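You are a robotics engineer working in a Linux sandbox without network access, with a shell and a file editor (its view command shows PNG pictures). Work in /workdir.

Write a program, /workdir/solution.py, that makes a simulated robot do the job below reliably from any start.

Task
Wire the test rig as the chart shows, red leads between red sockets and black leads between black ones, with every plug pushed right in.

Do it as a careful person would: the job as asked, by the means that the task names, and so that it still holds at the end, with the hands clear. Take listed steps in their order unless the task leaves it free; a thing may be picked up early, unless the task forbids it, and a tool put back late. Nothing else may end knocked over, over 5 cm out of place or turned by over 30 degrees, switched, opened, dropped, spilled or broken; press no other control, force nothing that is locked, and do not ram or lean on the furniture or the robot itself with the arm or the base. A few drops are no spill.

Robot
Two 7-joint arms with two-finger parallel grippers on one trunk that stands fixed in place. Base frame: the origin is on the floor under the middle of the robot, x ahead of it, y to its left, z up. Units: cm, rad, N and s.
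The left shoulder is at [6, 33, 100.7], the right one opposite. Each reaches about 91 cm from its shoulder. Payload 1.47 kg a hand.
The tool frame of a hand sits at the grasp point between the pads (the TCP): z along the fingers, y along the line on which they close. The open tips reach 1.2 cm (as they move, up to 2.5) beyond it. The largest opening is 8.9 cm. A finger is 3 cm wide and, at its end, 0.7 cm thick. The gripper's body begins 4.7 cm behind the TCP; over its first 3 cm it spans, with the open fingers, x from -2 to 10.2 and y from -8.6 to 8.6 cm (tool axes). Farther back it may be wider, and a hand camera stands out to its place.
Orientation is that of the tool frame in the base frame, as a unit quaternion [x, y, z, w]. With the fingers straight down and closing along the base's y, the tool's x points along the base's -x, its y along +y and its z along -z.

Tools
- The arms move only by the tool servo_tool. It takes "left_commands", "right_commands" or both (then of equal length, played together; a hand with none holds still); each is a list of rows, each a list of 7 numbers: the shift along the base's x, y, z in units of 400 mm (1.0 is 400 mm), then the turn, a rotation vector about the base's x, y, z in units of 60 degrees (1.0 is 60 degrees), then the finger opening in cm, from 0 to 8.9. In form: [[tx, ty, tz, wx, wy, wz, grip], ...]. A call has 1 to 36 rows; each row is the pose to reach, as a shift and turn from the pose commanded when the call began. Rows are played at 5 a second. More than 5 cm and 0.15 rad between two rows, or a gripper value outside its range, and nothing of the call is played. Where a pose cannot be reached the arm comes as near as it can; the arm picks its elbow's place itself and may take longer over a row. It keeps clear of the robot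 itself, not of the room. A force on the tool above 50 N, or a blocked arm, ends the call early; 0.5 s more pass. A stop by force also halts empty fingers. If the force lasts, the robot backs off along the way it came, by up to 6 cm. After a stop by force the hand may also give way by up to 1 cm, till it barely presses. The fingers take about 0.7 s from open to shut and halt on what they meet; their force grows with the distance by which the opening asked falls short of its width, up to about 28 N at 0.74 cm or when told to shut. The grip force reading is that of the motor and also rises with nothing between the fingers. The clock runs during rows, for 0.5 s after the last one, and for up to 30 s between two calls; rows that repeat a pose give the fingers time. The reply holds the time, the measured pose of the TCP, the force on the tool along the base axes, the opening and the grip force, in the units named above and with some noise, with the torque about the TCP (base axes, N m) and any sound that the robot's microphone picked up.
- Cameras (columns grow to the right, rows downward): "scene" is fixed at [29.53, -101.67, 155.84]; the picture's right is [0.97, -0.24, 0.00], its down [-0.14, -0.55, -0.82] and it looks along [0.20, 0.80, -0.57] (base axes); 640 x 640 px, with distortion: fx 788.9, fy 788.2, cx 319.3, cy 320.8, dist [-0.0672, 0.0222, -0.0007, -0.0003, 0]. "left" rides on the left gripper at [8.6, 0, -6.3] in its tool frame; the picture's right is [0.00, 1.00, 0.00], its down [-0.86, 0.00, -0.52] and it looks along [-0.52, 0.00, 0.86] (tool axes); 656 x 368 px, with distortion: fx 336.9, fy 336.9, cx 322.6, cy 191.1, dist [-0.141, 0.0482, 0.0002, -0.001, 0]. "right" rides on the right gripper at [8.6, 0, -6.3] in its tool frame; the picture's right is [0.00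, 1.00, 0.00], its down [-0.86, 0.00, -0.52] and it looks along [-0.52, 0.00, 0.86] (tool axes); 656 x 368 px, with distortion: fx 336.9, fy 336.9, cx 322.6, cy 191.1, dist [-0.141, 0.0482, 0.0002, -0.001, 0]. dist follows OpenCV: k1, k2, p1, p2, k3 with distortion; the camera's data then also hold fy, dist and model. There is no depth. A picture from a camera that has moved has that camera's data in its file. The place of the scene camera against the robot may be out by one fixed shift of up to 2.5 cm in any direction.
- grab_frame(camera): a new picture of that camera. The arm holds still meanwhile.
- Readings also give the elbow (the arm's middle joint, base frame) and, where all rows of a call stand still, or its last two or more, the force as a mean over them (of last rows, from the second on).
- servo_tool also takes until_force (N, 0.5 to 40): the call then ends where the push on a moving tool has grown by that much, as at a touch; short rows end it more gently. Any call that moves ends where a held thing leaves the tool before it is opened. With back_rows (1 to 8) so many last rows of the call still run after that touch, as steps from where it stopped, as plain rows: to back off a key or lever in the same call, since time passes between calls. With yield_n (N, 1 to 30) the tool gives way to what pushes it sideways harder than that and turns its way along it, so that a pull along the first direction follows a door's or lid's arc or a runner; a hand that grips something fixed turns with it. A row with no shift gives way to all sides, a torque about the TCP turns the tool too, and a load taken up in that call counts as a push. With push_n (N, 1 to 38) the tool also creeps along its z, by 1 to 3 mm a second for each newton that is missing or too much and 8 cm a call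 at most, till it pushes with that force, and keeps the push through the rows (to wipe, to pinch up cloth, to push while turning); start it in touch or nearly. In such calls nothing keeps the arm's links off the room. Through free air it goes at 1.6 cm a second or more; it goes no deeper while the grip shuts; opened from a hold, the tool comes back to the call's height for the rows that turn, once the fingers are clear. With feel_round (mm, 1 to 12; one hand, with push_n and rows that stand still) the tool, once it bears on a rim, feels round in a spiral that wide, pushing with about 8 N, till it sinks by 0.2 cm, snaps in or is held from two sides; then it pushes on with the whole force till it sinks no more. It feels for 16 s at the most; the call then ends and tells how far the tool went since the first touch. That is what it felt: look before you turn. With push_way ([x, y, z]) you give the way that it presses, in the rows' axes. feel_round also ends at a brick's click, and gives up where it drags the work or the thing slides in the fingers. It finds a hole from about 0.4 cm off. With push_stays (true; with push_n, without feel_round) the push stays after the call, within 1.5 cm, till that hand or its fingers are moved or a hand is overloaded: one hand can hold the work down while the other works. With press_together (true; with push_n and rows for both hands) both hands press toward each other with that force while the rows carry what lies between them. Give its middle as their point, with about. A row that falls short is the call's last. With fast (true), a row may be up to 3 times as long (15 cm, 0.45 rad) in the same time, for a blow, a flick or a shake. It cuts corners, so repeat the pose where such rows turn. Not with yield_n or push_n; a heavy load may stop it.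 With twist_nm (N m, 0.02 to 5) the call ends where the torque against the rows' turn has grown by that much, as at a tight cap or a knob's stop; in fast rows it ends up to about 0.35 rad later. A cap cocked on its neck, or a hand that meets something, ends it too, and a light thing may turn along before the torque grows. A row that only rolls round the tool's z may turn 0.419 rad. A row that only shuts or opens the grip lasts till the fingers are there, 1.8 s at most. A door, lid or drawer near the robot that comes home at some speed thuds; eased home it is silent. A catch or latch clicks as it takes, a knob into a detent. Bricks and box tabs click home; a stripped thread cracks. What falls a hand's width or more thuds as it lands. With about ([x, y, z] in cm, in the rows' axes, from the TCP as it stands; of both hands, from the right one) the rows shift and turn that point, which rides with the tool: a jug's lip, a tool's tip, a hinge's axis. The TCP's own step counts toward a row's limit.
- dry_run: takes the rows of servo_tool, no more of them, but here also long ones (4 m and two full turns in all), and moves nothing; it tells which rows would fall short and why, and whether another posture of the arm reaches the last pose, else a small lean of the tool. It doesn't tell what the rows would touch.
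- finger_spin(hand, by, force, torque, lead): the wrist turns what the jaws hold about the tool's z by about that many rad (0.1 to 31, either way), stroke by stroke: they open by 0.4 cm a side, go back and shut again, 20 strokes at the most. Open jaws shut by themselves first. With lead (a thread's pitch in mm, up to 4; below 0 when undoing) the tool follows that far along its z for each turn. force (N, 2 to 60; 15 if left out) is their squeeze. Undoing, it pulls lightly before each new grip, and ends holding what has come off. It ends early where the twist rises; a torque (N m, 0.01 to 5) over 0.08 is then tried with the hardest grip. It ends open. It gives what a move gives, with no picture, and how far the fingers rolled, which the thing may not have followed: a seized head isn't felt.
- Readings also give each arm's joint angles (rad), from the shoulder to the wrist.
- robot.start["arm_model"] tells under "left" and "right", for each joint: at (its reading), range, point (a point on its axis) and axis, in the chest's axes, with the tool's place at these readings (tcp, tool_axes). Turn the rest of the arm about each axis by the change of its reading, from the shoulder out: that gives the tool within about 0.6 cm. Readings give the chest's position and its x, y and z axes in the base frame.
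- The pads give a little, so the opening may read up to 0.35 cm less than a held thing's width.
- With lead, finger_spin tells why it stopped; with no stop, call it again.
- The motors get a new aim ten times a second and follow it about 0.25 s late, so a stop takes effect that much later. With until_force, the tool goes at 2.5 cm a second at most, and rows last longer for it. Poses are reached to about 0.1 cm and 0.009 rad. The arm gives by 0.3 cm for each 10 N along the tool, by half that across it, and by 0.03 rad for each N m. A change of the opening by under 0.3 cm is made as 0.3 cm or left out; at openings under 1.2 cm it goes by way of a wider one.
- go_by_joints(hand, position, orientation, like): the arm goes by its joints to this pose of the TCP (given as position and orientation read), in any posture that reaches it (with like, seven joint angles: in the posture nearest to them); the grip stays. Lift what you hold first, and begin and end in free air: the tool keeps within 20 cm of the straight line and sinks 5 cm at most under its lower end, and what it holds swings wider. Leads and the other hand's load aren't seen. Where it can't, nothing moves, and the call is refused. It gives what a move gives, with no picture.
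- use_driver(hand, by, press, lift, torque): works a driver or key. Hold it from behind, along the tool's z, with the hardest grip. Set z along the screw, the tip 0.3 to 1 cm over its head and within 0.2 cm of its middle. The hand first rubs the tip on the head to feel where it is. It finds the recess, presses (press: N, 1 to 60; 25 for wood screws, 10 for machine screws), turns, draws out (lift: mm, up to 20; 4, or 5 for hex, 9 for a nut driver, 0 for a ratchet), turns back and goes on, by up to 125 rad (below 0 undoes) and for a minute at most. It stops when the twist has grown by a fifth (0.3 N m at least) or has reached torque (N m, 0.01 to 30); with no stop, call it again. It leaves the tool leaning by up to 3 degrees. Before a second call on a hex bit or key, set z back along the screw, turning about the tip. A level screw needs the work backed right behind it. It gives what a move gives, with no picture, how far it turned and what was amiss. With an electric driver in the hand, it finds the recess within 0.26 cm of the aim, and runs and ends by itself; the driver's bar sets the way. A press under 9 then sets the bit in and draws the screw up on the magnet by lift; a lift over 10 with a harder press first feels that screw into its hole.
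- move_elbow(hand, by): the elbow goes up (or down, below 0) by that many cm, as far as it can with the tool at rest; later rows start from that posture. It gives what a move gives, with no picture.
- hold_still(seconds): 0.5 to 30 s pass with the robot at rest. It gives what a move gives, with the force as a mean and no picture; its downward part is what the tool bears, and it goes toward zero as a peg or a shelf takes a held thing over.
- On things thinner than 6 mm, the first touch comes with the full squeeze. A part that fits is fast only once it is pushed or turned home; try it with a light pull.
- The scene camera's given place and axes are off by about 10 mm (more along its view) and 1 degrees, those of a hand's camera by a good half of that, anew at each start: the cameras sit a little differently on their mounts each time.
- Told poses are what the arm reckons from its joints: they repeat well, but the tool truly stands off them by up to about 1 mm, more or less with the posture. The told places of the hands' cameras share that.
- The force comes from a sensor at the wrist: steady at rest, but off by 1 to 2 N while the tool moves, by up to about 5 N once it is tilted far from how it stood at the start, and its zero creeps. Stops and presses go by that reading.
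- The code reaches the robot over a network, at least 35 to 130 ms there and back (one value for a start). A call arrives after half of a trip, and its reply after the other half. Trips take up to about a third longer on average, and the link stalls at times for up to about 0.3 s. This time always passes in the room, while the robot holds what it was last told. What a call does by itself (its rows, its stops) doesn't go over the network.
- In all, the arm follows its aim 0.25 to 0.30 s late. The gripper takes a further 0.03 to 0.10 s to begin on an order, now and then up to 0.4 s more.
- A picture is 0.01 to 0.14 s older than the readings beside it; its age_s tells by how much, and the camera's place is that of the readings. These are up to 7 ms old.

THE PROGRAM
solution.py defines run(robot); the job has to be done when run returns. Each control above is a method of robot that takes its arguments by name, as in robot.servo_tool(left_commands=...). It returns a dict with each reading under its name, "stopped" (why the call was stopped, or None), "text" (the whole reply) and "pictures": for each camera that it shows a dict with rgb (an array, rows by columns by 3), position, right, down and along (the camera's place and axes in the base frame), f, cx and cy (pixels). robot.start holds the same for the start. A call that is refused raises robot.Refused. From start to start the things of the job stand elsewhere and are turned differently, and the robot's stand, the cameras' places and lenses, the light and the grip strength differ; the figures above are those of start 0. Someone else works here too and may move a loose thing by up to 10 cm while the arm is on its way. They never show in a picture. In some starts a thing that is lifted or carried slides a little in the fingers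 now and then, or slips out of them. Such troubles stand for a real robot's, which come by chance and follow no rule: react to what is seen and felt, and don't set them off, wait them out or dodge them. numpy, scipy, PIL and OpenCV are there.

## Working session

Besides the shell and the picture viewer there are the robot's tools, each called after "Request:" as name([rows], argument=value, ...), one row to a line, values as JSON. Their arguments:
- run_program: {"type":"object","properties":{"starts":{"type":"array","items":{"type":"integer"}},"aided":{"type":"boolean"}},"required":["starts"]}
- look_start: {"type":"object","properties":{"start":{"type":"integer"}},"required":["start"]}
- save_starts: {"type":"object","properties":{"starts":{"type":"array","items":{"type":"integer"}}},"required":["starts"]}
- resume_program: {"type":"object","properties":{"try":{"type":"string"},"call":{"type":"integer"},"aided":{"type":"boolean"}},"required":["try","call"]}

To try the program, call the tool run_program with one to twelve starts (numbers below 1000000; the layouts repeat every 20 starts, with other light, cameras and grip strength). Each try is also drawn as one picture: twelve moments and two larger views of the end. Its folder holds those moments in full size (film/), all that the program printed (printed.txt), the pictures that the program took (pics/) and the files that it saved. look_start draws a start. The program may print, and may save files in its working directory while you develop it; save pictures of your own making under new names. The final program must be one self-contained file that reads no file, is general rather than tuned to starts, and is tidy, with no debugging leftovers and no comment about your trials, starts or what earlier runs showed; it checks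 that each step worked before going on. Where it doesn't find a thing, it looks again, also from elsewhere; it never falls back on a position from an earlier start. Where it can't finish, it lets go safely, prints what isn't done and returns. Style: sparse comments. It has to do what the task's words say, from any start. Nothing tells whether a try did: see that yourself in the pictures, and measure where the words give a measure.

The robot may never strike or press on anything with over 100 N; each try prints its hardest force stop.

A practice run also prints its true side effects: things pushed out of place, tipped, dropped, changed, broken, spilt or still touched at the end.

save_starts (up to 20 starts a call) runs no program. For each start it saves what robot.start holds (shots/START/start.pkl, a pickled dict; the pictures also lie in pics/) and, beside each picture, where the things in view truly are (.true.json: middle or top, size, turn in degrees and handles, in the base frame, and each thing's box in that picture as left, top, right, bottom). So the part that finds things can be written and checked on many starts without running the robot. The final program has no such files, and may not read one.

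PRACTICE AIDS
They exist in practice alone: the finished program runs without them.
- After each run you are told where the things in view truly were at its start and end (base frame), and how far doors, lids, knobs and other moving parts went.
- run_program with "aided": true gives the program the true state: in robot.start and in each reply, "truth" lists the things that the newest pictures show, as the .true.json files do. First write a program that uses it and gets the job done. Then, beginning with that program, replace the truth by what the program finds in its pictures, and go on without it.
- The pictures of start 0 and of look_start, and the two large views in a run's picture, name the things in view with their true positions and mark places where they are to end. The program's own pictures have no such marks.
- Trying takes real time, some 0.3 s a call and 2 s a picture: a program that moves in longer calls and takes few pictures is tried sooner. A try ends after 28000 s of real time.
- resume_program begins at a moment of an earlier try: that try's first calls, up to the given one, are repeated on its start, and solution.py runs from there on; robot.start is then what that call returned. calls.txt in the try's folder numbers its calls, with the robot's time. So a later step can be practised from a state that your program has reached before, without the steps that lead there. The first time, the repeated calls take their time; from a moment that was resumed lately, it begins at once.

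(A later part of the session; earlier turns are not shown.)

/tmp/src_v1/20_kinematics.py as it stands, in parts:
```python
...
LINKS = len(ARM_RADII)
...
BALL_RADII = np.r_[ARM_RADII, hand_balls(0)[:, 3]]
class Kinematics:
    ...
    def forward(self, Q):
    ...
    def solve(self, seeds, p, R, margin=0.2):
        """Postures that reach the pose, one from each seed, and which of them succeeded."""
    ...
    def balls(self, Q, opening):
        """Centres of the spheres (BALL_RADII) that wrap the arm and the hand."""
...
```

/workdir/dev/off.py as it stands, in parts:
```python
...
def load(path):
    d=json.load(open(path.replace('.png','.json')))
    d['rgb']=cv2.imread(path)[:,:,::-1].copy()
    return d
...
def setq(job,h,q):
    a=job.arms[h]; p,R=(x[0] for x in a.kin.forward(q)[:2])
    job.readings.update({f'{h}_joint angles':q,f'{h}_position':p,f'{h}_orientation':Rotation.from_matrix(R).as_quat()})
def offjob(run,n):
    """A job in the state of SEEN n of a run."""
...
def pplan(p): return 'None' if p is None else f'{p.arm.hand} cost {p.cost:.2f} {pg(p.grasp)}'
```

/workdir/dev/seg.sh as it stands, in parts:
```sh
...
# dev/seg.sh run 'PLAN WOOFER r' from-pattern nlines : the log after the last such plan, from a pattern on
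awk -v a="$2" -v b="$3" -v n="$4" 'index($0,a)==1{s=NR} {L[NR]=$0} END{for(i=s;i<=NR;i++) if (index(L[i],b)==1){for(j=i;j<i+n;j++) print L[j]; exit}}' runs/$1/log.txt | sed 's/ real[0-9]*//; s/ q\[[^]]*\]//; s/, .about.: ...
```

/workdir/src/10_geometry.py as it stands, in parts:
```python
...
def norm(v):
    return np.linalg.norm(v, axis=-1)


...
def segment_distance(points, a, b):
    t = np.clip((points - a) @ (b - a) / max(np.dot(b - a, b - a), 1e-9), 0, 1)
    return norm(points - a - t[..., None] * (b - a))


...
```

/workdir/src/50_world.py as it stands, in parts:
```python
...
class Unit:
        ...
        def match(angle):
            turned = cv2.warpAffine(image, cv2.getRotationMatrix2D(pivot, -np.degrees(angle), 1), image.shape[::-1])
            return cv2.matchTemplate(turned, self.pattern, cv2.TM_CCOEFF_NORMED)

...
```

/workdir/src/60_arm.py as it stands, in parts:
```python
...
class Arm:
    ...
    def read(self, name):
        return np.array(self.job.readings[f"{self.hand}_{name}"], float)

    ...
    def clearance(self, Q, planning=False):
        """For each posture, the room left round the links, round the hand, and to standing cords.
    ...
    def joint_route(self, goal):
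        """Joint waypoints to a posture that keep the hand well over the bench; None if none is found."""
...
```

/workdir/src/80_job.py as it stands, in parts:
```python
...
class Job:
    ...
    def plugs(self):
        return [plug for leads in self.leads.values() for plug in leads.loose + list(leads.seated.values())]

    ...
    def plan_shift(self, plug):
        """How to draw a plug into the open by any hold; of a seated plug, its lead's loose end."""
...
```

```bash
cd /workdir && grep -B6 -A3 "^  #431 " runs/016_start113/log.txt | sed 's/ real[0-9]*//' | cut -c1-420; python3 - <<'E'
import pickle,re,glob
print(pickle.load(open('runs/016_start113/state.pkl','rb'))['wall'])
# largest forces in 108
for l in open('runs/016_start108/log.txt'):
    m=re.search(r' F\[([^]]*)\]',l)
    if m and 'push_n' not in l and (max(abs(float(x)) for x in m.group(1).split(','))>6 or '50' in l.split('] ')[-1][:200] and 'stopped' in l): print(re.sub(r' q\[[^]]*\]','',l)[:260])
E
grep -i -c "force" runs/016_start108/calls.txt; cat runs/016_start108/printed.txt
```

```text
   option 6.45 IN r[24.69 39.62 74.79][ 0.22  0.97 -0.01]0.93 None
   option 7.15 OUT r[28.79 38.67 74.8 ][ 0.23  0.97 -0.01]0.93 None
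   option 7.65 OUT r[24.69 39.62 74.79][ 0.22  0.97 -0.01]0.93 None
SHIFT r[28.79 38.67 74.8 ][ 0.23  0.97 -0.01]0.93 left cost 1.62 grasp 0.00 barrel retreat [0.   0.01 1.  ] axis [-0.98 -0.    0.18] centre [-0.52 -0.    2.31] open 3.0
  #429 servo right n14  t1145.6 p[44.0, -41.1, 136.65] F[0.0, -0.7, 0.7] w8.88 q[ 0.72 -0.94 -0.43  1.99 -0.67  1.03  0.3 ]   
  #430 servo left n1  t1146.6 p[44.05, 31.97, 136.64] F[-0.5, 0.2, -0.2] w2.96 q[-0.22 -0.81  0.12  2.05  0.21  0.86  0.67]   
  #431 go_by left n0  t1148.9 p[48.37, 38.34, 135.42] F[-0.5, 1.0, -0.4] w2.96 q[ 0.27 -0.7  -0.08  2.13 -1.09  0.86  0.9 ] dq 0.93 stopped (left hand): the arm was blocked (forearm on something outside); the commanded pose is now the measure ['the left forearm leant on something, up to 16 N']
OUT-IN, red: the arm found no way to a plug
  #432 servo left n1  t1150.1 p[48.36, 38.3, 135.39] F[-0.5, 1.1, -0.2] w8.84 q[ 0.27 -0.7  -0.07  2.13 -1.09  0.86  0.9 ]   
  #433 go_by left n0  t1152.4 p[28.92, 25.95, 101.58] F[-0.6, 0.2, 0.0] w8.84 q[ 0.02 -1.18  0.62  2.74 -0.01  1.27  1.73] dq 0.01  ['the left forearm leant on something, up to 9 N']
48.620754059414494
  #472 servo left n4 {'until_force': 3} t1149.5 real2271 p[32.62, 37.4, 76.51] F[0.2, 0.1, 0.6] w0.28  stopped in row 4 (left hand): the force on the tool passed its limit at 50 N (the readings are from after the  

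0
snaps 12 troubles 4
```

```bash
cd /workdir && grep -h -o "'the [a-z ]*leant[^']*'" runs/01[0-6]_start*/log.txt | sort | uniq -c; grep -h -o "\['[^']*'" runs/016_start*/log.txt | sed 's/[0-9.]\+/N/g' | sort | uniq -c; grep -B12 -A3 "^  #472 " runs/016_start108/log.txt | sed 's/ real[0-9]*//; s/ q\[[^]]*\]//' | cut -c1-330
cat > /tmp/z6.py <<'E'
exec(open('dev/off.py').read())
job=offjob('runs/016_start113',12); a=job.left
q=np.array([ 0.27,-0.7,-0.08,2.13,-1.09,0.86,0.9 ])
b=a.kin.balls(q,3)[0]; print(job.world.wall); print(np.c_[b,BALL_RADII,b[:,1]+BALL_RADII][:LINKS+4]); print(a.clearance(q[None]))
E
python3 /tmp/z6.py; sed -n 1,100p src/20_kinematics.py | grep -n -A22 "BALL"  | head -75
```

```text
      1 'the left forearm leant on something, up to 16 N'
      1 'the left forearm leant on something, up to 9 N'
      1 'the left wrist leant on something, up to 10 N'
      1 'the left wrist leant on something, up to 58 N'
    142 ['heard: snap'
      1 ['heard: thud'
      2 ['the left forearm leant on something, up to N N'
      2 ['the left wrist leant on something, up to N N'
SHIFT b[45.88 42.78 74.56][-0.33  0.94  0.01]0.84 left cost 4.30 grasp 3.05 cord retreat [0.04 0.51 0.86] axis [-1.  0. -0.] centre [-0.5   0.    1.52] open 3.0
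  #463 servo left n1  t1115.7 p[30.22, 20.43, 100.5] F[0.1, -0.2, 0.4] w2.95   
  #464 go_by left n0  t1118.8 p[36.84, 22.44, 96.48] F[-0.2, 0.2, 0.4] w2.95 dq 0.04  
  #465 go_by left n0  t1121.9 p[43.8, 35.02, 89.38] F[0.7, -0.8, 0.1] w2.95 dq 0.07  
  #466 servo left n8 {'until_force': 3} t1127.4 p[43.36, 29.32, 79.81] F[1.0, -0.3, 0.7] w2.95   
TOUCH False [-0.1   0.99  0.  ]
  #467 servo left n1  t1128.7 p[43.36, 29.32, 79.82] F[1.3, -0.4, 0.8] w0.28   
  #468 dry ok
LAY [32.58 37.5  77.08]
  #469 servo left n9 {'until_force': 6} t1135.1 p[43.42, 29.33, 93.13] F[0.9, -0.8, -0.2] w0.28   
  #470 servo left n10 {'until_force': 6} t1141.2 p[32.55, 37.53, 92.99] F[0.7, 0.0, 0.1] w0.28   
  #471 servo left n11 {'until_force': 6} t1148.2 p[32.5, 37.47, 77.12] F[0.4, 0.2, 0.5] w0.28   
  #472 servo left n4 {'until_force': 3} t1149.5 p[32.62, 37.4, 76.51] F[0.2, 0.1, 0.6] w0.28  stopped in row 4 (left hand): the force on the tool passed its limit at 50 N (the readings are from after the  
  #473 servo left n1  t1151.0 p[32.61, 37.4, 76.51] F[0.0, -0.6, 0.8] w3.0   
  #474 servo left n2 {'until_force': 5} t1153.7 p[32.61, 37.37, 81.52] F[0.2, 0.0, 0.4] w3.0   
  #475 servo left n1 {'until_force': 5.0} t1154.7 p[32.61, 37.37, 81.5] F[0.2, 0.1, 0.4] w3.0   
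4:BODY_BALLS = np.array(
5-    [[0, 0, -15, 4.2], [0, 1.6, -11, 3.4], [0, -1.6, -11, 3.4], [8.8, 0, -7.5, 2.0], [5.6, 0, -10.2, 0.9]]
6-    + [[0.3, y, -7, 2.5] for y in (-2.5, 0, 2.5)] + [[x, y, -5.5, 0.9] for x in (-1.3, 1.8) for y in (-4, 4)]
7-    + [[-4.2, y, z, 1.4] for y in (-0.6, 0.6) for z in (-8.7, -10.5)])
8:FINGER_BALLS = np.array(
9-    [[0, 4.1, -4.2, 0.9], [0, 3.5, -5.6, 0.9], [0, 0.7, -0.4, 0.7], [0, 0.7, 1.1, 0.7]]
10-    + [[x, y, z, 0.75] for x in (-0.6, 0.6) for y, z in ((3.0, -3.3), (2.0, -2.6), (1.05, -1.8))]
11-    + [[x, 0.35, z, 0.35] for x in (-1.15, 1.15) for z in (-0.7, 0.75, FINGER_TIP - 0.35)])
12-ARM_RADII = np.array([6.5, 6.5, 5.5, 5.5, 5.5, 5.0, 5.0, 5.0, 4.8, 4.4, 4.4, 4.4, 4.4, 4.4])
13-LINKS = len(ARM_RADII)
14-
15-
16-def hand_balls(opening):
17:    finger = FINGER_BALLS + [0, opening / 2, 0, 0]
18:    return np.r_[BODY_BALLS, finger, finger * [1, -1, 1, 1]]
19-
20-
21:BALL_RADII = np.r_[ARM_RADII, hand_balls(0)[:, 3]]
22-
23-
24-class Kinematics:
25-    def __init__(self, model, chest):
26-        self.at = np.array(model["at"])
27-        self.low, self.high = np.array(model["range"]).T
28-        self.points = np.array(model["point"]) + chest
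29-        self.axes = unit(model["axis"])
30-        self.tcp = np.array(model["tcp"]) + chest
31-        self.tool = frame(np.array(model["tool_axes"][2]), np.array(model["tool_axes"][0]))
32-        self.skew = np.array([np.cross(np.eye(3), a) for a in self.axes])
33-        self.shoulder = self.points[0]
34-        self.sense = np.sign(self.axes[0, 2])
35-
36-    def forward(self, Q):
37-        Q = np.atleast_2d(Q) - self.at
38-        R, t = np.tile(np.eye(3), (len(Q), 1, 1)), np.zeros((len(Q), 3))
39-        points, axes = np.empty((len(Q), 7, 3)), np.empty((len(Q), 7, 3))
40-        for i, K in enumerate(self.skew):
41-            points[:, i], axes[:, i] = R @ self.points[i] + t, R @ self.axes[i]
42-            angle = Q[:, i, None, None]
43-            R = R @ (np.eye(3) + np.sin(angle) * K + (1 - np.cos(angle)) * (K @ K))
--
88:        """Centres of the spheres (BALL_RADII) that wrap the arm and the hand."""
89-        p, R, points, axes = self.forward(Q)
90-        upper, elbow, wrist = points[:, 2], points[:, 3], points[:, 4]
91-        fore, neck = axes[:, 4] * self.sense, p - 24.7 * R[:, :, 2]
92-        arm = [0.5 * (upper + self.shoulder), 0.8 * upper + 0.2 * self.shoulder,
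93-               elbow + 7.5 * axes[:, 3], elbow - 3 * axes[:, 3],
94-               wrist - 28 * fore + 5 * axes[:, 3], wrist - 26 * fore, wrist - 20 * fore, wrist - 14 * fore,
95-               wrist - 7 * fore, wrist, wrist + 4 * axes[:, 5], wrist - 4 * axes[:, 5],
96-               neck, neck + 5 * R[:, :, 2]]
97-        hand = p[:, None] + hand_balls(opening)[:, :3] @ np.swapaxes(R, 1, 2)
98-        return np.concatenate([np.stack(arm, 1), hand], 1)
99-
100-Traceback (most recent call last):
  File "/tmp/z6.py", line 2, in <module>
    job=offjob('runs/016_start113',12); a=job.left
                                          ^^^^^^^^
AttributeError: 'tuple' object has no attribute 'left'
```

```bash
cd /workdir && tail -8 dev/off.py | cut -c1-200; sed -i 's/^job=offjob(\(.*\)); a=job.left/job=offjob(\1)[0]; a=job.left/' /tmp/z6.py; cat >> /tmp/z6.py <<'E'
import re
job=offjob('runs/016_start108',12)[0]; a=job.left; print(job.world.wall)
for l in open('runs/016_start108/log.txt'):
    if re.match(r'  #47[0-5] ',l):
        q=np.array(re.search(r' q\[([^]]*)\]',l).group(1).split(),float); b=a.kin.balls(q,0.3)[0]
        print(l[:7],q,a.clearance(q[None]),l.split('[')[-1][:70] if 'leant' in l else '')
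        if '#472' in l: print(np.c_[b,BALL_RADII][8:LINKS+4]); print(a.kin.forward(q)[1][0])
E
python3 /tmp/z6.py
```

```text
            p.cord=e['cord']
        for e in L:
            if 'id' in e: by[e['id']].mate=by.get(e['mate']); by[e['id']].surety=3
    w.arches=np.concatenate([np.zeros((0,3))]+[p.cord for p in job.plugs() if p.port and p.cord is not None])
    return job,st
def pp(p): return 'None' if p is None else f'{p.colour[0]}{p.centre}{p.axis}{p.score:.2f}'
def pg(g): return f'{g.kind} {g.cost:.2f} retreat {g.retreat} axis {g.axis} centre {g.centre} open {g.opening} trail {g.trail:.0f}'
def pplan(p): return 'None' if p is None else f'{p.arm.hand} cost {p.cost:.2f} {pg(p.grasp)}'
48.620754059414494
[[ -3.1   35.52 111.9    6.5   42.02]
 [ -8.55  37.03 118.62   6.5   43.53]
 [ -6.66  44.7  126.09   5.5   50.2 ]
 [ -8.84  34.44 126.63   5.5   39.94]
 [ -2.09  41.63 134.75   5.5   47.13]
 [ -1.18  36.35 135.28   5.    41.35]
 [  4.64  35.16 136.11   5.    40.16]
 [ 10.46  33.97 136.94   5.    38.97]
 [ 17.25  32.58 137.91   4.8   37.38]
 [ 24.05  31.19 138.89   4.4   35.59]
 [ 23.98  33.28 142.3    4.4   37.68]
 [ 24.11  29.11 135.47   4.4   33.51]
 [ 28.41  25.93 142.18   4.4   30.33]
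 [ 32.49  28.43 140.73   4.4   32.83]
 [ 36.33  30.78 139.36   4.2   34.98]
 [ 40.33  31.39 137.9    3.4   34.79]
 [ 38.85  34.16 138.51   3.4   37.56]
 [ 45.5   34.33 145.43   2.    36.33]]
[array([-1.58]), array([4.15]), array([15.6])]
58.62910748121979
  #470  [-0.67 -0.77  0.46  2.73  0.35  1.15 -2.57] [array([8.84]), array([13.6]), array([15.6])] 
  #471  [-0.73 -0.25  0.67  2.95  0.39  0.42 -2.52] [array([6.21]), array([0.85]), array([15.6])] 
  #472  [-0.75 -0.21  0.69  2.95  0.37  0.38 -2.51] [array([6.31]), array([0.19]), array([15.6])] 
[[ 23.18  33.3  107.51   4.8 ]
 [ 25.54  34.34 101.     4.4 ]
 [ 23.92  38.   101.     4.4 ]
 [ 27.16  30.68 101.01   4.4 ]
 [ 32.5   37.41 101.01   4.4 ]
 [ 32.49  37.4   96.01   4.4 ]
 [ 32.48  37.39  91.31   4.2 ]
 [ 31.09  38.19  87.31   3.4 ]
 [ 33.86  36.59  87.31   3.4 ]
 [ 28.08  29.76  83.83   2.  ]]
[[-0.5  -0.87 -0.  ]
 [-0.87  0.5  -0.  ]
 [ 0.    0.   -1.  ]]
  #473  [-0.75 -0.21  0.69  2.95  0.37  0.38 -2.5 ] [array([6.31]), array([0.19]), array([15.6])] 
  #474  [-0.66 -0.46  0.59  2.92  0.41  0.66 -2.55] [array([6.5]), array([5.15]), array([15.6])] 
  #475  [-0.66 -0.46  0.59  2.92  0.41  0.66 -2.55] [array([6.5]), array([5.15]), array([15.6])] 
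```

```bash
cd /workdir && cat > /tmp/z7.py <<'E'
exec(open('dev/off.py').read())
import re
D=[]
for f in sorted(glob.glob('runs/016_start*/log.txt')):
    last={}
    for l in open(f):
        m=re.search(r' (left|right) .* q\[([^]]*)\]',l)
        if not m: continue
        q=np.array(m.group(2).split(),float); d=re.search(r' dq ([\d.]+)',l)
        if d:
            D.append(float(d.group(1)))
            if D[-1]>0.3: print(f[14:17],l.split()[0],m.group(1),D[-1],last.get(m.group(1)),q)
        last[m.group(1)]=q
print(len(D),np.percentile(D,[50,75,90,95,99]))
job=offjob('runs/016_start113',12)[0]; a=job.left
setq(job,'left',np.array([-0.22,-0.81,0.12,2.05,0.21,0.86,0.67])); setq(job,'right',np.array([0.72,-0.94,-0.43,1.99,-0.67,1.03,0.3]))
job.right.parked=job.right.q
p=[p for p in job.plugs() if norm(p.centre-[28.79,38.67,74.8])<0.5][0]
plan=job.plan_shift(p); print(pplan(plan),plan.posture); a.grip=3
r=a.joint_route(plan.posture); print(r)
for x,y in zip(r[:-1],r[1:]): print(a.clearance(np.linspace(x,y,9))[0])
print(a.kin.low,a.kin.high)
E
python3 /tmp/z7.py
```

```text
103 #56 right 0.33 [ 0.89 -0.22 -0.24  2.37 -1.22  0.16  0.86] [ 0.77  0.02 -0.36  2.16 -1.63 -0.41  0.32]
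106 #319 right 0.94 [ 0.45  0.22 -0.94  1.98 -2.19 -1.21  0.87] [ 0.95  0.65 -1.38  1.98 -0.83 -1.51  1.41]
106 #320 right 0.55 [ 0.95  0.65 -1.38  1.98 -0.83 -1.51  1.41] [-0.39  0.3   0.62  2.14  0.09 -1.09  1.1 ]
106 #741 left 0.57 [ 0.39 -0.2  -0.03  1.48  0.21  1.18  0.3 ] [ 0.01 -0.79  0.02  2.05 -0.02  0.85  0.04]
107 #396 left 0.66 [-0.83 -0.98  0.68  2.52 -1.41 -0.26  1.89] [ 0.08 -0.87  0.44  2.53 -1.23  1.12  2.1 ]
110 #356 left 0.46 [-0.22 -0.81  0.12  2.05  0.21  0.87  0.67] [ 0.05 -0.65  0.08  2.21 -1.22  0.55  1.04]
113 #431 left 0.93 [-0.22 -0.81  0.12  2.05  0.21  0.86  0.67] [ 0.27 -0.7  -0.08  2.13 -1.09  0.86  0.9 ]
770 [0.02 0.04 0.07 0.09 0.22]
left cost 1.22 barrel 0.00 retreat [0.   0.01 1.  ] axis [-0.98 -0.    0.18] centre [-0.52 -0.    2.31] open 3.0 trail 0 [-1.55 -0.79  1.05  2.61 -2.45 -0.96  0.33]
[[-0.22 -0.81  0.12  2.05  0.21  0.86  0.67]
 [-1.55 -0.79  1.05  2.61 -2.45 -0.96  0.33]]
[ 7.18 10.7   9.96  7.86  6.88  7.24  8.09  4.97  2.05]
[-3.05 -2.02 -3.05 -0.05 -3.05 -1.66 -3.05] [3.05 2.06 3.05 3.16 3.05 3.11 3.05]
```

```bash
cd /workdir && sed -n 44,86p src/20_kinematics.py; cat > /tmp/z8.py <<'E'
exec(open('dev/off.py').read())
import re
job=offjob('runs/016_start113',12)[0]
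def sag(kin,a,b):
    P=kin.forward(np.linspace(a,b,21))[0]
    return min(P[0,2],P[-1,2])-P[:,2].min(), segment_distance(P,P[0],P[-1]).max()
S=[]
for f in sorted(glob.glob('runs/016_start*/log.txt')):
    last={}
    for l in open(f):
        m=re.search(r' (left|right) .* q\[([^]]*)\]',l)
        if not m: continue
        h=m.group(1); q=np.array(m.group(2).split(),float); d=re.search(r' dq ([\d.]+)',l); kin=job.arms[h].kin
        if d and h in last:
            d=float(d.group(1))
            if d<0.3: S.append(sag(kin,last[h],q))
            else:
                p,R=(x[0] for x in kin.forward(q)[:2]); rs=np.random.default_rng(0)
                Q,ok=kin.solve(q+rs.normal(size=(400,7))*d*0.7,p,R); Q=Q[ok]; Q=Q[np.abs(np.abs(Q-q).max(1)-d)<0.04]
                Q=Q[[i for i in range(len(Q)) if not (np.abs(Q[:i]-Q[i]).max(1)<0.25).any()]]
                print(f[14:17],l.split()[0],h,d,'from',last[h],'got',q,np.array(sag(kin,last[h],q)))
                for x in Q: print('      ',x,np.array(sag(kin,last[h],x)),'hop %.2f'%np.max(np.abs(x-last[h])/[1.1, 0.8, 1.1, 0.8, 1.2, 1.0, 3.2]))
        last[h]=q
print(np.percentile(S,[50,90,99,100],axis=0))
E
python3 /tmp/z8.py
```

```text
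            t = points[:, i] - R @ self.points[i]
        return R @ self.tcp + t, R @ self.tool, points, axes

    def step(self, Q, p, R, damping=1e-5):
        """The least joint motion toward a pose, as the controller makes it, and the pose error."""
        p0, R0, points, axes = self.forward(Q)
        J = np.concatenate([np.cross(axes, p0[:, None] - points) / 50, axes], 2)
        error = np.c_[(p - p0) / 50, turn_between(R0, R)]
        normal = np.swapaxes(J, 1, 2) @ J + damping * np.eye(6)
        return (J @ np.linalg.solve(normal, error[..., None]))[..., 0], norm(error)

    def solve(self, seeds, p, R, margin=0.2):
        """Postures that reach the pose, one from each seed, and which of them succeeded."""
        Q = np.array(seeds, float)
        for i in range(45):
            dq, error = self.step(Q, p, R, 1e-2 if i < 12 else 1e-4)
            dq *= np.minimum(1, 0.4 / np.maximum(np.abs(dq).max(1), 1e-9))[:, None]
            Q = np.clip(Q + dq, self.low + margin, self.high - margin)
        return Q, error < 1e-3

    def follow(self, Q, positions, rotations):
        """Joint paths for tool paths, indexed by step and then by candidate."""
        path, ok = [], np.ones(len(Q), bool)
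        for p, R in zip(positions, rotations):
            before = Q
            for _ in range(3):
                dq, error = self.step(Q, p, R)
                Q = Q + np.clip(dq, -0.3, 0.3)
            ok &= (error < 5e-3) & (np.abs(Q - before).max(1) < 0.4)
            path.append(Q)
        return np.array(path), ok

    def margin(self, Q):
        """Room to the joint limits and to a stretched elbow."""
        return np.minimum(np.minimum(Q - self.low, self.high - Q).min(-1), Q[..., 3] - 0.6)

    def seeds(self, p):
        yaw = np.arctan2(p[1] - self.shoulder[1], p[0] - self.shoulder[0])
        wrists = [(0, 0.8, 0), (0, 0.8, 2), (0, 0.8, -2), (0, -0.8, 0), (2, 1, -2), (-2, 1, 2)]
        mirror = np.array([self.sense, 1, self.sense, 1, self.sense, 1, self.sense])
        return mirror * np.array([[yaw + swing, lean, -0.8 * swing, 2.0, *wrist] for wrist in wrists
                                  for swing, lean in ((0, 0.3), (0.7, 0.7), (-0.7, 0.7), (1.3, 0.5), (-1.3, 0.5))])

103 #56 right 0.33 from [ 0.89 -0.22 -0.24  2.37 -1.22  0.16  0.86] got [ 0.77  0.02 -0.36  2.16 -1.63 -0.41  0.32] [0.   1.21]
       [ 1.08  0.02 -0.68  2.16 -1.62 -0.42  0.32] [0.   0.99] hop 0.58
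       [ 0.48  0.02 -0.07  2.16 -1.63 -0.4   0.32] [0.   1.25] hop 0.56
106 #319 right 0.94 from [ 0.45  0.22 -0.94  1.98 -2.19 -1.21  0.87] got [ 0.95  0.65 -1.38  1.98 -0.83 -1.51  1.41] [0.   3.15]
       [ 0.26  0.23 -0.43  2.05 -1.06 -1.15  1.07] [0.  2.8] hop 0.94
106 #320 right 0.55 from [ 0.95  0.65 -1.38  1.98 -0.83 -1.51  1.41] got [-0.39  0.3   0.62  2.14  0.09 -1.09  1.1 ] [2.93 6.06]
       [-0.78  0.49  1.15  2.13  0.12 -1.11  0.8 ] [ 8.53 11.73] hop 2.30
       [ 0.12  0.25  0.03  2.14  0.07 -1.08  1.28] [0.11 2.41] hop 1.28
106 #741 left 0.57 from [ 0.39 -0.2  -0.03  1.48  0.21  1.18  0.3 ] got [ 0.01 -0.79  0.02  2.05 -0.02  0.85  0.04] [0.   1.79]
       [ 0.57 -0.83 -0.23  2.02 -0.55  0.96  0.41] [0.   0.91] hop 0.79
       [-0.55 -0.85  0.26  2.03  0.52  0.95 -0.34] [0.   2.15] hop 0.86
107 #396 left 0.66 from [-0.83 -0.98  0.68  2.52 -1.41 -0.26  1.89] got [ 0.08 -0.87  0.44  2.53 -1.23  1.12  2.1 ] [0.   3.52]
       [ 0.74 -0.74  0.06  2.51 -1.47  1.56  2.19] [0.   4.84] hop 1.82
       [-0.59 -1.29  0.73  2.61 -0.56  0.58  1.66] [0.   4.07] hop 0.84
110 #356 left 0.46 from [-0.22 -0.81  0.12  2.05  0.21  0.87  0.67] got [ 0.05 -0.65  0.08  2.21 -1.22  0.55  1.04] [0.   4.02]
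       [-0.41 -0.72  0.35  2.26 -0.83  0.31  0.81] [0.   3.54] hop 0.86
       [ 0.48 -0.66 -0.16  2.19 -1.43  0.78  1.11] [0.45 4.49] hop 1.37
113 #431 left 0.93 from [-0.22 -0.81  0.12  2.05  0.21  0.86  0.67] got [ 0.27 -0.7  -0.08  2.13 -1.09  0.86  0.9 ] [0.86 2.11]
       [-0.64 -0.82  0.41  2.21 -0.21  0.49  0.33] [0.   0.55] hop 0.38
       [ 1.19 -0.88 -0.43  2.1  -1.57  1.45  1.03] [2.8 5.5] hop 1.48
[[ 0.    1.94]
 [ 0.1   4.98]
 [ 1.65  8.51]
 [ 4.56 14.77]]
```

```bash
cd /workdir && cat > /tmp/z9.py <<'E'
exec(open('dev/off.py').read())
import re
job=offjob('runs/016_start113',12)[0]
for f in sorted(glob.glob('runs/01[3-6]_start*/log.txt')):
    last={}
    for l in open(f):
        m=re.search(r' (left|right) .* q\[([^]]*)\]',l)
        if not m: continue
        h=m.group(1); q=np.array(m.group(2).split(),float); d=re.search(r' dq ([\d.]+)',l); kin=job.arms[h].kin
        if d and h in last and float(d.group(1))>0.2:
                p,R=(x[0] for x in kin.forward(q)[:2])
                Q,ok=kin.solve([last[h]],p,R)
                print(f[5:17],l.split()[0],h,d.group(1),'got',q,'least',Q[0],'%.2f'%np.abs(Q[0]-q).max())
        last[h]=q
E
python3 /tmp/z9.py
```

```text
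013_start2/l #306 left 0.48 got [-0.68 -0.5   0.82  1.93 -1.57  0.75  0.62] least [-1.1  -0.82  0.92  1.95 -1.2   0.38  0.53] 0.42
013_start5/l #350 left 0.22 got [-0.25 -0.95  0.47  2.61 -0.98  0.7   1.77] least [-0.44 -1.05  0.57  2.64 -0.76  0.56  1.62] 0.22
013_start5/l #602 left 0.26 got [ 0.49  0.05 -0.54  2.1  -2.01 -0.46  0.23] least [ 0.44  0.05 -0.49  2.1  -2.02 -0.46  0.23] 0.05
013_start7/l #665 left 0.43 got [-0.28 -0.83  0.48  2.51 -1.57  0.38  1.77] least [-0.63 -1.01  0.63  2.53 -1.34  0.07  1.68] 0.35
013_start7/l #666 left 0.68 got [ 0.19 -0.92  0.4   2.58 -1.08  1.22  1.94] least [-0.18 -1.1   0.58  2.62 -0.82  0.94  1.76] 0.37
013_start7/l #726 left 0.54 got [-0.05 -0.8   0.58  2.36 -1.02  1.21  1.56] least [-0.5  -1.11  0.75  2.41 -0.61  0.88  1.27] 0.45
013_start7/l #754 left 0.54 got [-0.01 -0.9   0.5   2.43 -1.    1.17  1.6 ] least [-0.46 -1.17  0.67  2.48 -0.59  0.85  1.31] 0.45
016_start100 #57 right 0.21 got [-0.51  0.02  0.85  2.02 -0.58  0.66  1.29] least [ 0.03  0.01  0.31  2.02 -0.56  0.65  1.28] 0.54
016_start103 #56 right 0.33 got [ 0.77  0.02 -0.36  2.16 -1.63 -0.41  0.32] least [ 0.8   0.02 -0.39  2.16 -1.63 -0.41  0.32] 0.03
016_start106 #319 right 0.94 got [ 0.95  0.65 -1.38  1.98 -0.83 -1.51  1.41] least [ 0.49  0.27 -0.69  2.04 -1.04 -1.2   1.11] 0.69
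016_start106 #320 right 0.55 got [-0.39  0.3   0.62  2.14  0.09 -1.09  1.1 ] least [ 1.03  0.45 -1.09  2.15  0.01 -1.07  1.74] 1.71
016_start106 #741 left 0.57 got [ 0.01 -0.79  0.02  2.05 -0.02  0.85  0.04] least [ 0.23 -0.79 -0.08  2.05 -0.23  0.87  0.19] 0.22
016_start107 #396 left 0.66 got [ 0.08 -0.87  0.44  2.53 -1.23  1.12  2.1 ] least [-0.4  -1.13  0.65  2.58 -0.87  0.73  1.87] 0.48
016_start109 #659 right 0.23 got [ 1.13  0.05  0.35  2.68 -1.32  1.34 -1.5 ] least [ 1.16  0.05  0.32  2.68 -1.32  1.34 -1.5 ] 0.03
016_start110 #356 left 0.46 got [ 0.05 -0.65  0.08  2.21 -1.22  0.55  1.04] least [-0.64 -0.81  0.5   2.31 -0.38  0.21  0.49] 0.84
016_start113 #431 left 0.93 got [ 0.27 -0.7  -0.08  2.13 -1.09  0.86  0.9 ] least [-0.53 -0.79  0.35  2.2  -0.38  0.51  0.45] 0.80
```

```bash
cd /workdir && cat > /tmp/z10.py <<'E'
exec(open('dev/off.py').read())
import re
job=offjob('runs/016_start113',12)[0]; kin=job.left.kin
for a,b in (([-0.59,-1.29,0.73,2.61,-0.56,0.58,1.66],[ 0.08,-0.87,0.44,2.53,-1.23,1.12,2.1 ]),([-0.41,-0.72,0.35,2.26,-0.83,0.31,0.81],[ 0.05,-0.65,0.08,2.21,-1.22,0.55,1.04]),([-0.66,-0.80,0.43,2.24,-0.68,0.25,0.56],[ 0.27,-0.7,-0.08,2.13,-1.09,0.86,0.9 ]),([-0.5,-1.11,0.75,2.41,-0.61,0.88,1.27],[-0.05,-0.8,0.58,2.36,-1.02,1.21,1.56]),([0.57,-0.83,-0.23,2.02,-0.55,0.96,0.41],[ 0.01,-0.79,0.02,2.05,-0.02,0.85,0.04])):
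    for q in (a,b): print(np.array(q),kin.forward(np.array(q))[2][0,3],kin.balls(np.array(q),3)[0,2], kin.forward(np.array(q))[0][0])
    print()
# all accepted left postures: elbow extremes
E=[]
for f in sorted(glob.glob('runs/016_start*/log.txt')):
    for l in open(f):
        m=re.search(r' left .* q\[([^]]*)\] dq ([\d.]+)',l)
        if m and float(m.group(2))<0.12: E.append(np.array(m.group(1).split(),float))
E=np.array(E); el=kin.forward(E)[2][:,3]
for i in np.argsort(E[:,1])[:12]: print(E[i],el[i])
E
python3 /tmp/z10.py
```

```text
[-0.59 -1.29  0.73  2.61 -0.56  0.58  1.66] [-14.54  15.03 112.57] [-16.5   20.45 117.38] [ 41.45  30.76 123.61]
[ 0.08 -0.87  0.44  2.53 -1.23  1.12  2.1 ] [-13.44  32.31 123.22] [-10.85  38.91 125.66] [ 41.36  30.87 123.57]

[-0.41 -0.72  0.35  2.26 -0.83  0.31  0.81] [ -7.59  25.13 125.97] [ -8.63  32.36 127.67] [ 52.08  32.16 133.37]
[ 0.05 -0.65  0.08  2.21 -1.22  0.55  1.04] [ -7.56  33.26 127.18] [ -6.71  40.7  127.55] [ 51.9   32.24 133.56]

[-0.66 -0.8   0.43  2.24 -0.68  0.25  0.56] [ -6.63  20.43 124.53] [ -9.09  27.15 126.77] [ 50.54  36.19 137.35]
[ 0.27 -0.7  -0.08  2.13 -1.09  0.86  0.9 ] [ -8.21  37.37 126.47] [ -6.66  44.7  126.09] [ 48.57  38.27 135.  ]

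[-0.5  -1.11  0.75  2.41 -0.61  0.88  1.27] [-13.81  18.1  117.16] [-14.45  24.   121.74] [ 41.25  28.23 125.05]
[-0.05 -0.8   0.58  2.36 -1.02  1.21  1.56] [-11.79  29.23 124.25] [ -9.24  35.64 127.2 ] [ 41.28  28.24 124.81]

[ 0.57 -0.83 -0.23  2.02 -0.55  0.96  0.41] [ -8.65  43.81 124.24] [ -5.68  50.58 122.98] [ 44.18  32.19 136.88]
[ 0.01 -0.79  0.02  2.05 -0.02  0.85  0.04] [-11.11  33.07 125.04] [-10.93  40.56 125.15] [ 44.19  31.85 136.75]

[-0.18 -1.57  0.74  2.76  0.29  1.49  1.41] [-22.19  24.27 104.59]
[-0.18 -1.57  0.74  2.76  0.29  1.48  1.41] [-22.19  24.27 104.59]
[-0.24 -1.53  0.75  2.73  0.31  1.49  1.36] [-21.43  22.6  105.73]
[-0.32 -1.52  0.79  2.74  0.36  1.4   1.33] [-20.42  20.31 105.87]
[-0.15 -1.51  0.73  2.77  0.25  1.44  1.46] [-22.16  25.2  106.38]
[ 0.16 -1.5   0.64  2.75  0.11  1.64  1.67] [-23.06  34.51 106.97]
[-0.15 -1.5   0.73  2.77  0.25  1.43  1.46] [-22.1   25.21 106.67]
[-0.36 -1.48  0.8   2.72  0.38  1.36  1.33] [-19.67  19.31 106.99]
[-0.07 -1.42  0.7   2.76  0.18  1.41  1.55] [-22.05  27.64 109.06]
[-0.03 -1.39  0.68  2.77  0.14  1.4   1.6 ] [-21.97  28.85 109.98]
[-0.5  -1.36  0.62  2.85  0.27  1.09  1.12] [-16.89  17.01 111.  ]
[ 0.07 -1.27  0.6   2.77  0.01  1.35  1.71] [-20.84  31.91 113.51]
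```

```bash
cd /workdir && cat > /tmp/z11.py <<'E'
exec(open('dev/off.py').read())
import re
job=offjob('runs/016_start113',12)[0]
for h in HANDS:
  kin=job.arms[h].kin; E=[]
  for f in sorted(glob.glob('runs/01[3-6]_start*/log.txt')):
    for l in open(f):
        m=re.search(r' %s .* q\[([^]]*)\]( dq ([\d.]+))?'%h,l)
        if m and m.group(3) and float(m.group(3))<0.12: E.append(np.array(m.group(1).split(),float))
  E=np.array(E); el=kin.forward(E)[2][:,3]; print(h,len(E))
  for z0 in (100,110,115,120,125):
    s=np.flatnonzero((el[:,2]>z0)&(el[:,2]<z0+(10 if z0 in(100,125) else 5)))
    s=s[np.argsort(np.abs(el[s,1]))[:6]]
    print(z0,' '.join(str(x) for x in el[s].round().astype(int)))
E
python3 /tmp/z11.py
```

```text
left 614
100 [ 11   5 108] [-20  19 107] [-20  20 106] [-21  22 104] [-21  22 104] [-21  22 104]
110 [  5   6 113] [ 22  12 115] [-17  17 111] [-18  20 112] [-18  22 114] [-22  29 110]
115 [  3   9 118] [  3   9 118] [  3   9 118] [  4  10 119] [  5  10 120] [  2  11 120]
120 [  4  11 121] [ 12  12 121] [  7  12 122] [ 13  12 121] [  3  12 122] [ 13  12 121]
125 [  3  16 125] [  9  17 125] [ 11  17 125] [  9  17 126] [  0  18 125] [  2  18 126]
right 488
100 [-22 -40 106]
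110 [ 19 -10 114] [ 21 -10 112] [ 22 -10 110] [ 22 -10 112] [ 23 -11 111] [ 25 -13 111]
115 [ 14  -9 117] [ 15 -11 119] [ 15 -12 120] [ 18 -13 119] [ 18 -14 120] [ 24 -15 117]
120 [  6 -11 121] [ 13 -12 120] [ 16 -13 121] [ 11 -13 123] [  2 -15 124] [ 19 -15 120]
125 [  8 -17 126] [  8 -17 126] [ 11 -18 126] [ 14 -18 125] [  4 -18 127] [ 16 -20 125]
```

```bash
cd /workdir && cat > /tmp/z11.py <<'E'
exec(open('dev/off.py').read())
import re
job=offjob('runs/016_start113',12)[0]
for h in HANDS:
  kin=job.arms[h].kin; E=[]
  for f in sorted(glob.glob('runs/01[3-6]_start*/log.txt')):
    for l in open(f):
        m=re.search(r' %s .* q\[([^]]*)\]( dq ([\d.]+))?'%h,l)
        if m and m.group(3) and float(m.group(3))<0.12: E.append(np.array(m.group(1).split(),float))
  E=np.array(E); el=kin.forward(E)[2][:,3]; print(h,len(E))
  s=np.flatnonzero((el[:,0]<-3)&(el[:,2]>113)); s=s[np.argsort(np.abs(el[s,1]))[:12]]
  for i in s: print(el[i].round(),E[i])
E
python3 /tmp/z11.py
```

```text
left 614
[ -4.  13. 120.] [-0.9  -0.94  1.03  2.79  1.05  0.99  2.29]
[ -8.  14. 118.] [-0.76 -1.02  1.02  2.56 -1.03  0.16  1.07]
[ -7.  14. 119.] [-0.77 -0.95  1.16  2.46  0.44  1.36  2.18]
[ -7.  14. 119.] [-0.76 -0.95  1.15  2.46  0.44  1.35  2.2 ]
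[ -6.  14. 120.] [-0.83 -0.98  0.68  2.52 -1.41 -0.26  1.89]
[ -5.  15. 121.] [-0.85 -0.94  0.73  2.45 -1.41  0.04  1.58]
[ -6.  15. 121.] [-0.77 -0.92  0.97  2.4  -1.2  -0.19  1.04]
[ -5.  16. 122.] [-0.82 -0.89  0.62  2.24 -1.27  0.15  1.06]
[ -5.  16. 123.] [-0.75 -0.82  1.01  2.64 -1.54 -0.17  1.06]
[ -8.  17. 122.] [-0.7  -0.91  0.82  2.49  0.67  1.25  1.89]
[ -5.  17. 123.] [-0.8  -0.86  0.68  2.45 -1.6  -0.35  2.16]
[-11.  17. 119.] [-0.56 -0.97  1.16  2.32  0.18  1.37  1.9 ]
right 488
[ -6. -20. 125.] [-0.55 -0.71  1.06  2.13 -1.16 -0.09  2.27]
[ -6. -23. 126.] [-0.35 -0.59  1.28  2.22  0.64  0.53  1.45]
[ -6. -24. 126.] [-0.4  -0.66  0.83  2.41 -1.76 -0.24  1.43]
[ -4. -24. 127.] [-0.44 -0.58  0.91  2.64  0.07  0.17  0.45]
[ -9. -24. 125.] [-0.27 -0.69  1.18  2.29 -0.35  1.09  1.96]
[-10. -25. 125.] [-0.23 -0.71  1.05  2.19 -0.57  0.69  2.3 ]
[-19. -25. 115.] [-0.16 -1.19  0.92  2.54  0.26  1.37  1.74]
[ -7. -25. 126.] [-0.24 -0.57  1.25  2.29 -0.26  1.63  1.83]
[ -9. -25. 125.] [-0.18 -0.65  1.19  2.3  -0.36  1.17  2.01]
[ -5. -27. 128.] [-0.53 -0.62  0.    2.04  0.    1.71 -0.23]
[ -7. -27. 127.] [-0.13 -0.58  1.09  2.36  0.64  0.69  1.48]
[ -5. -27. 128.] [-0.53 -0.61  0.01  2.04  0.    1.72 -0.22]
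```

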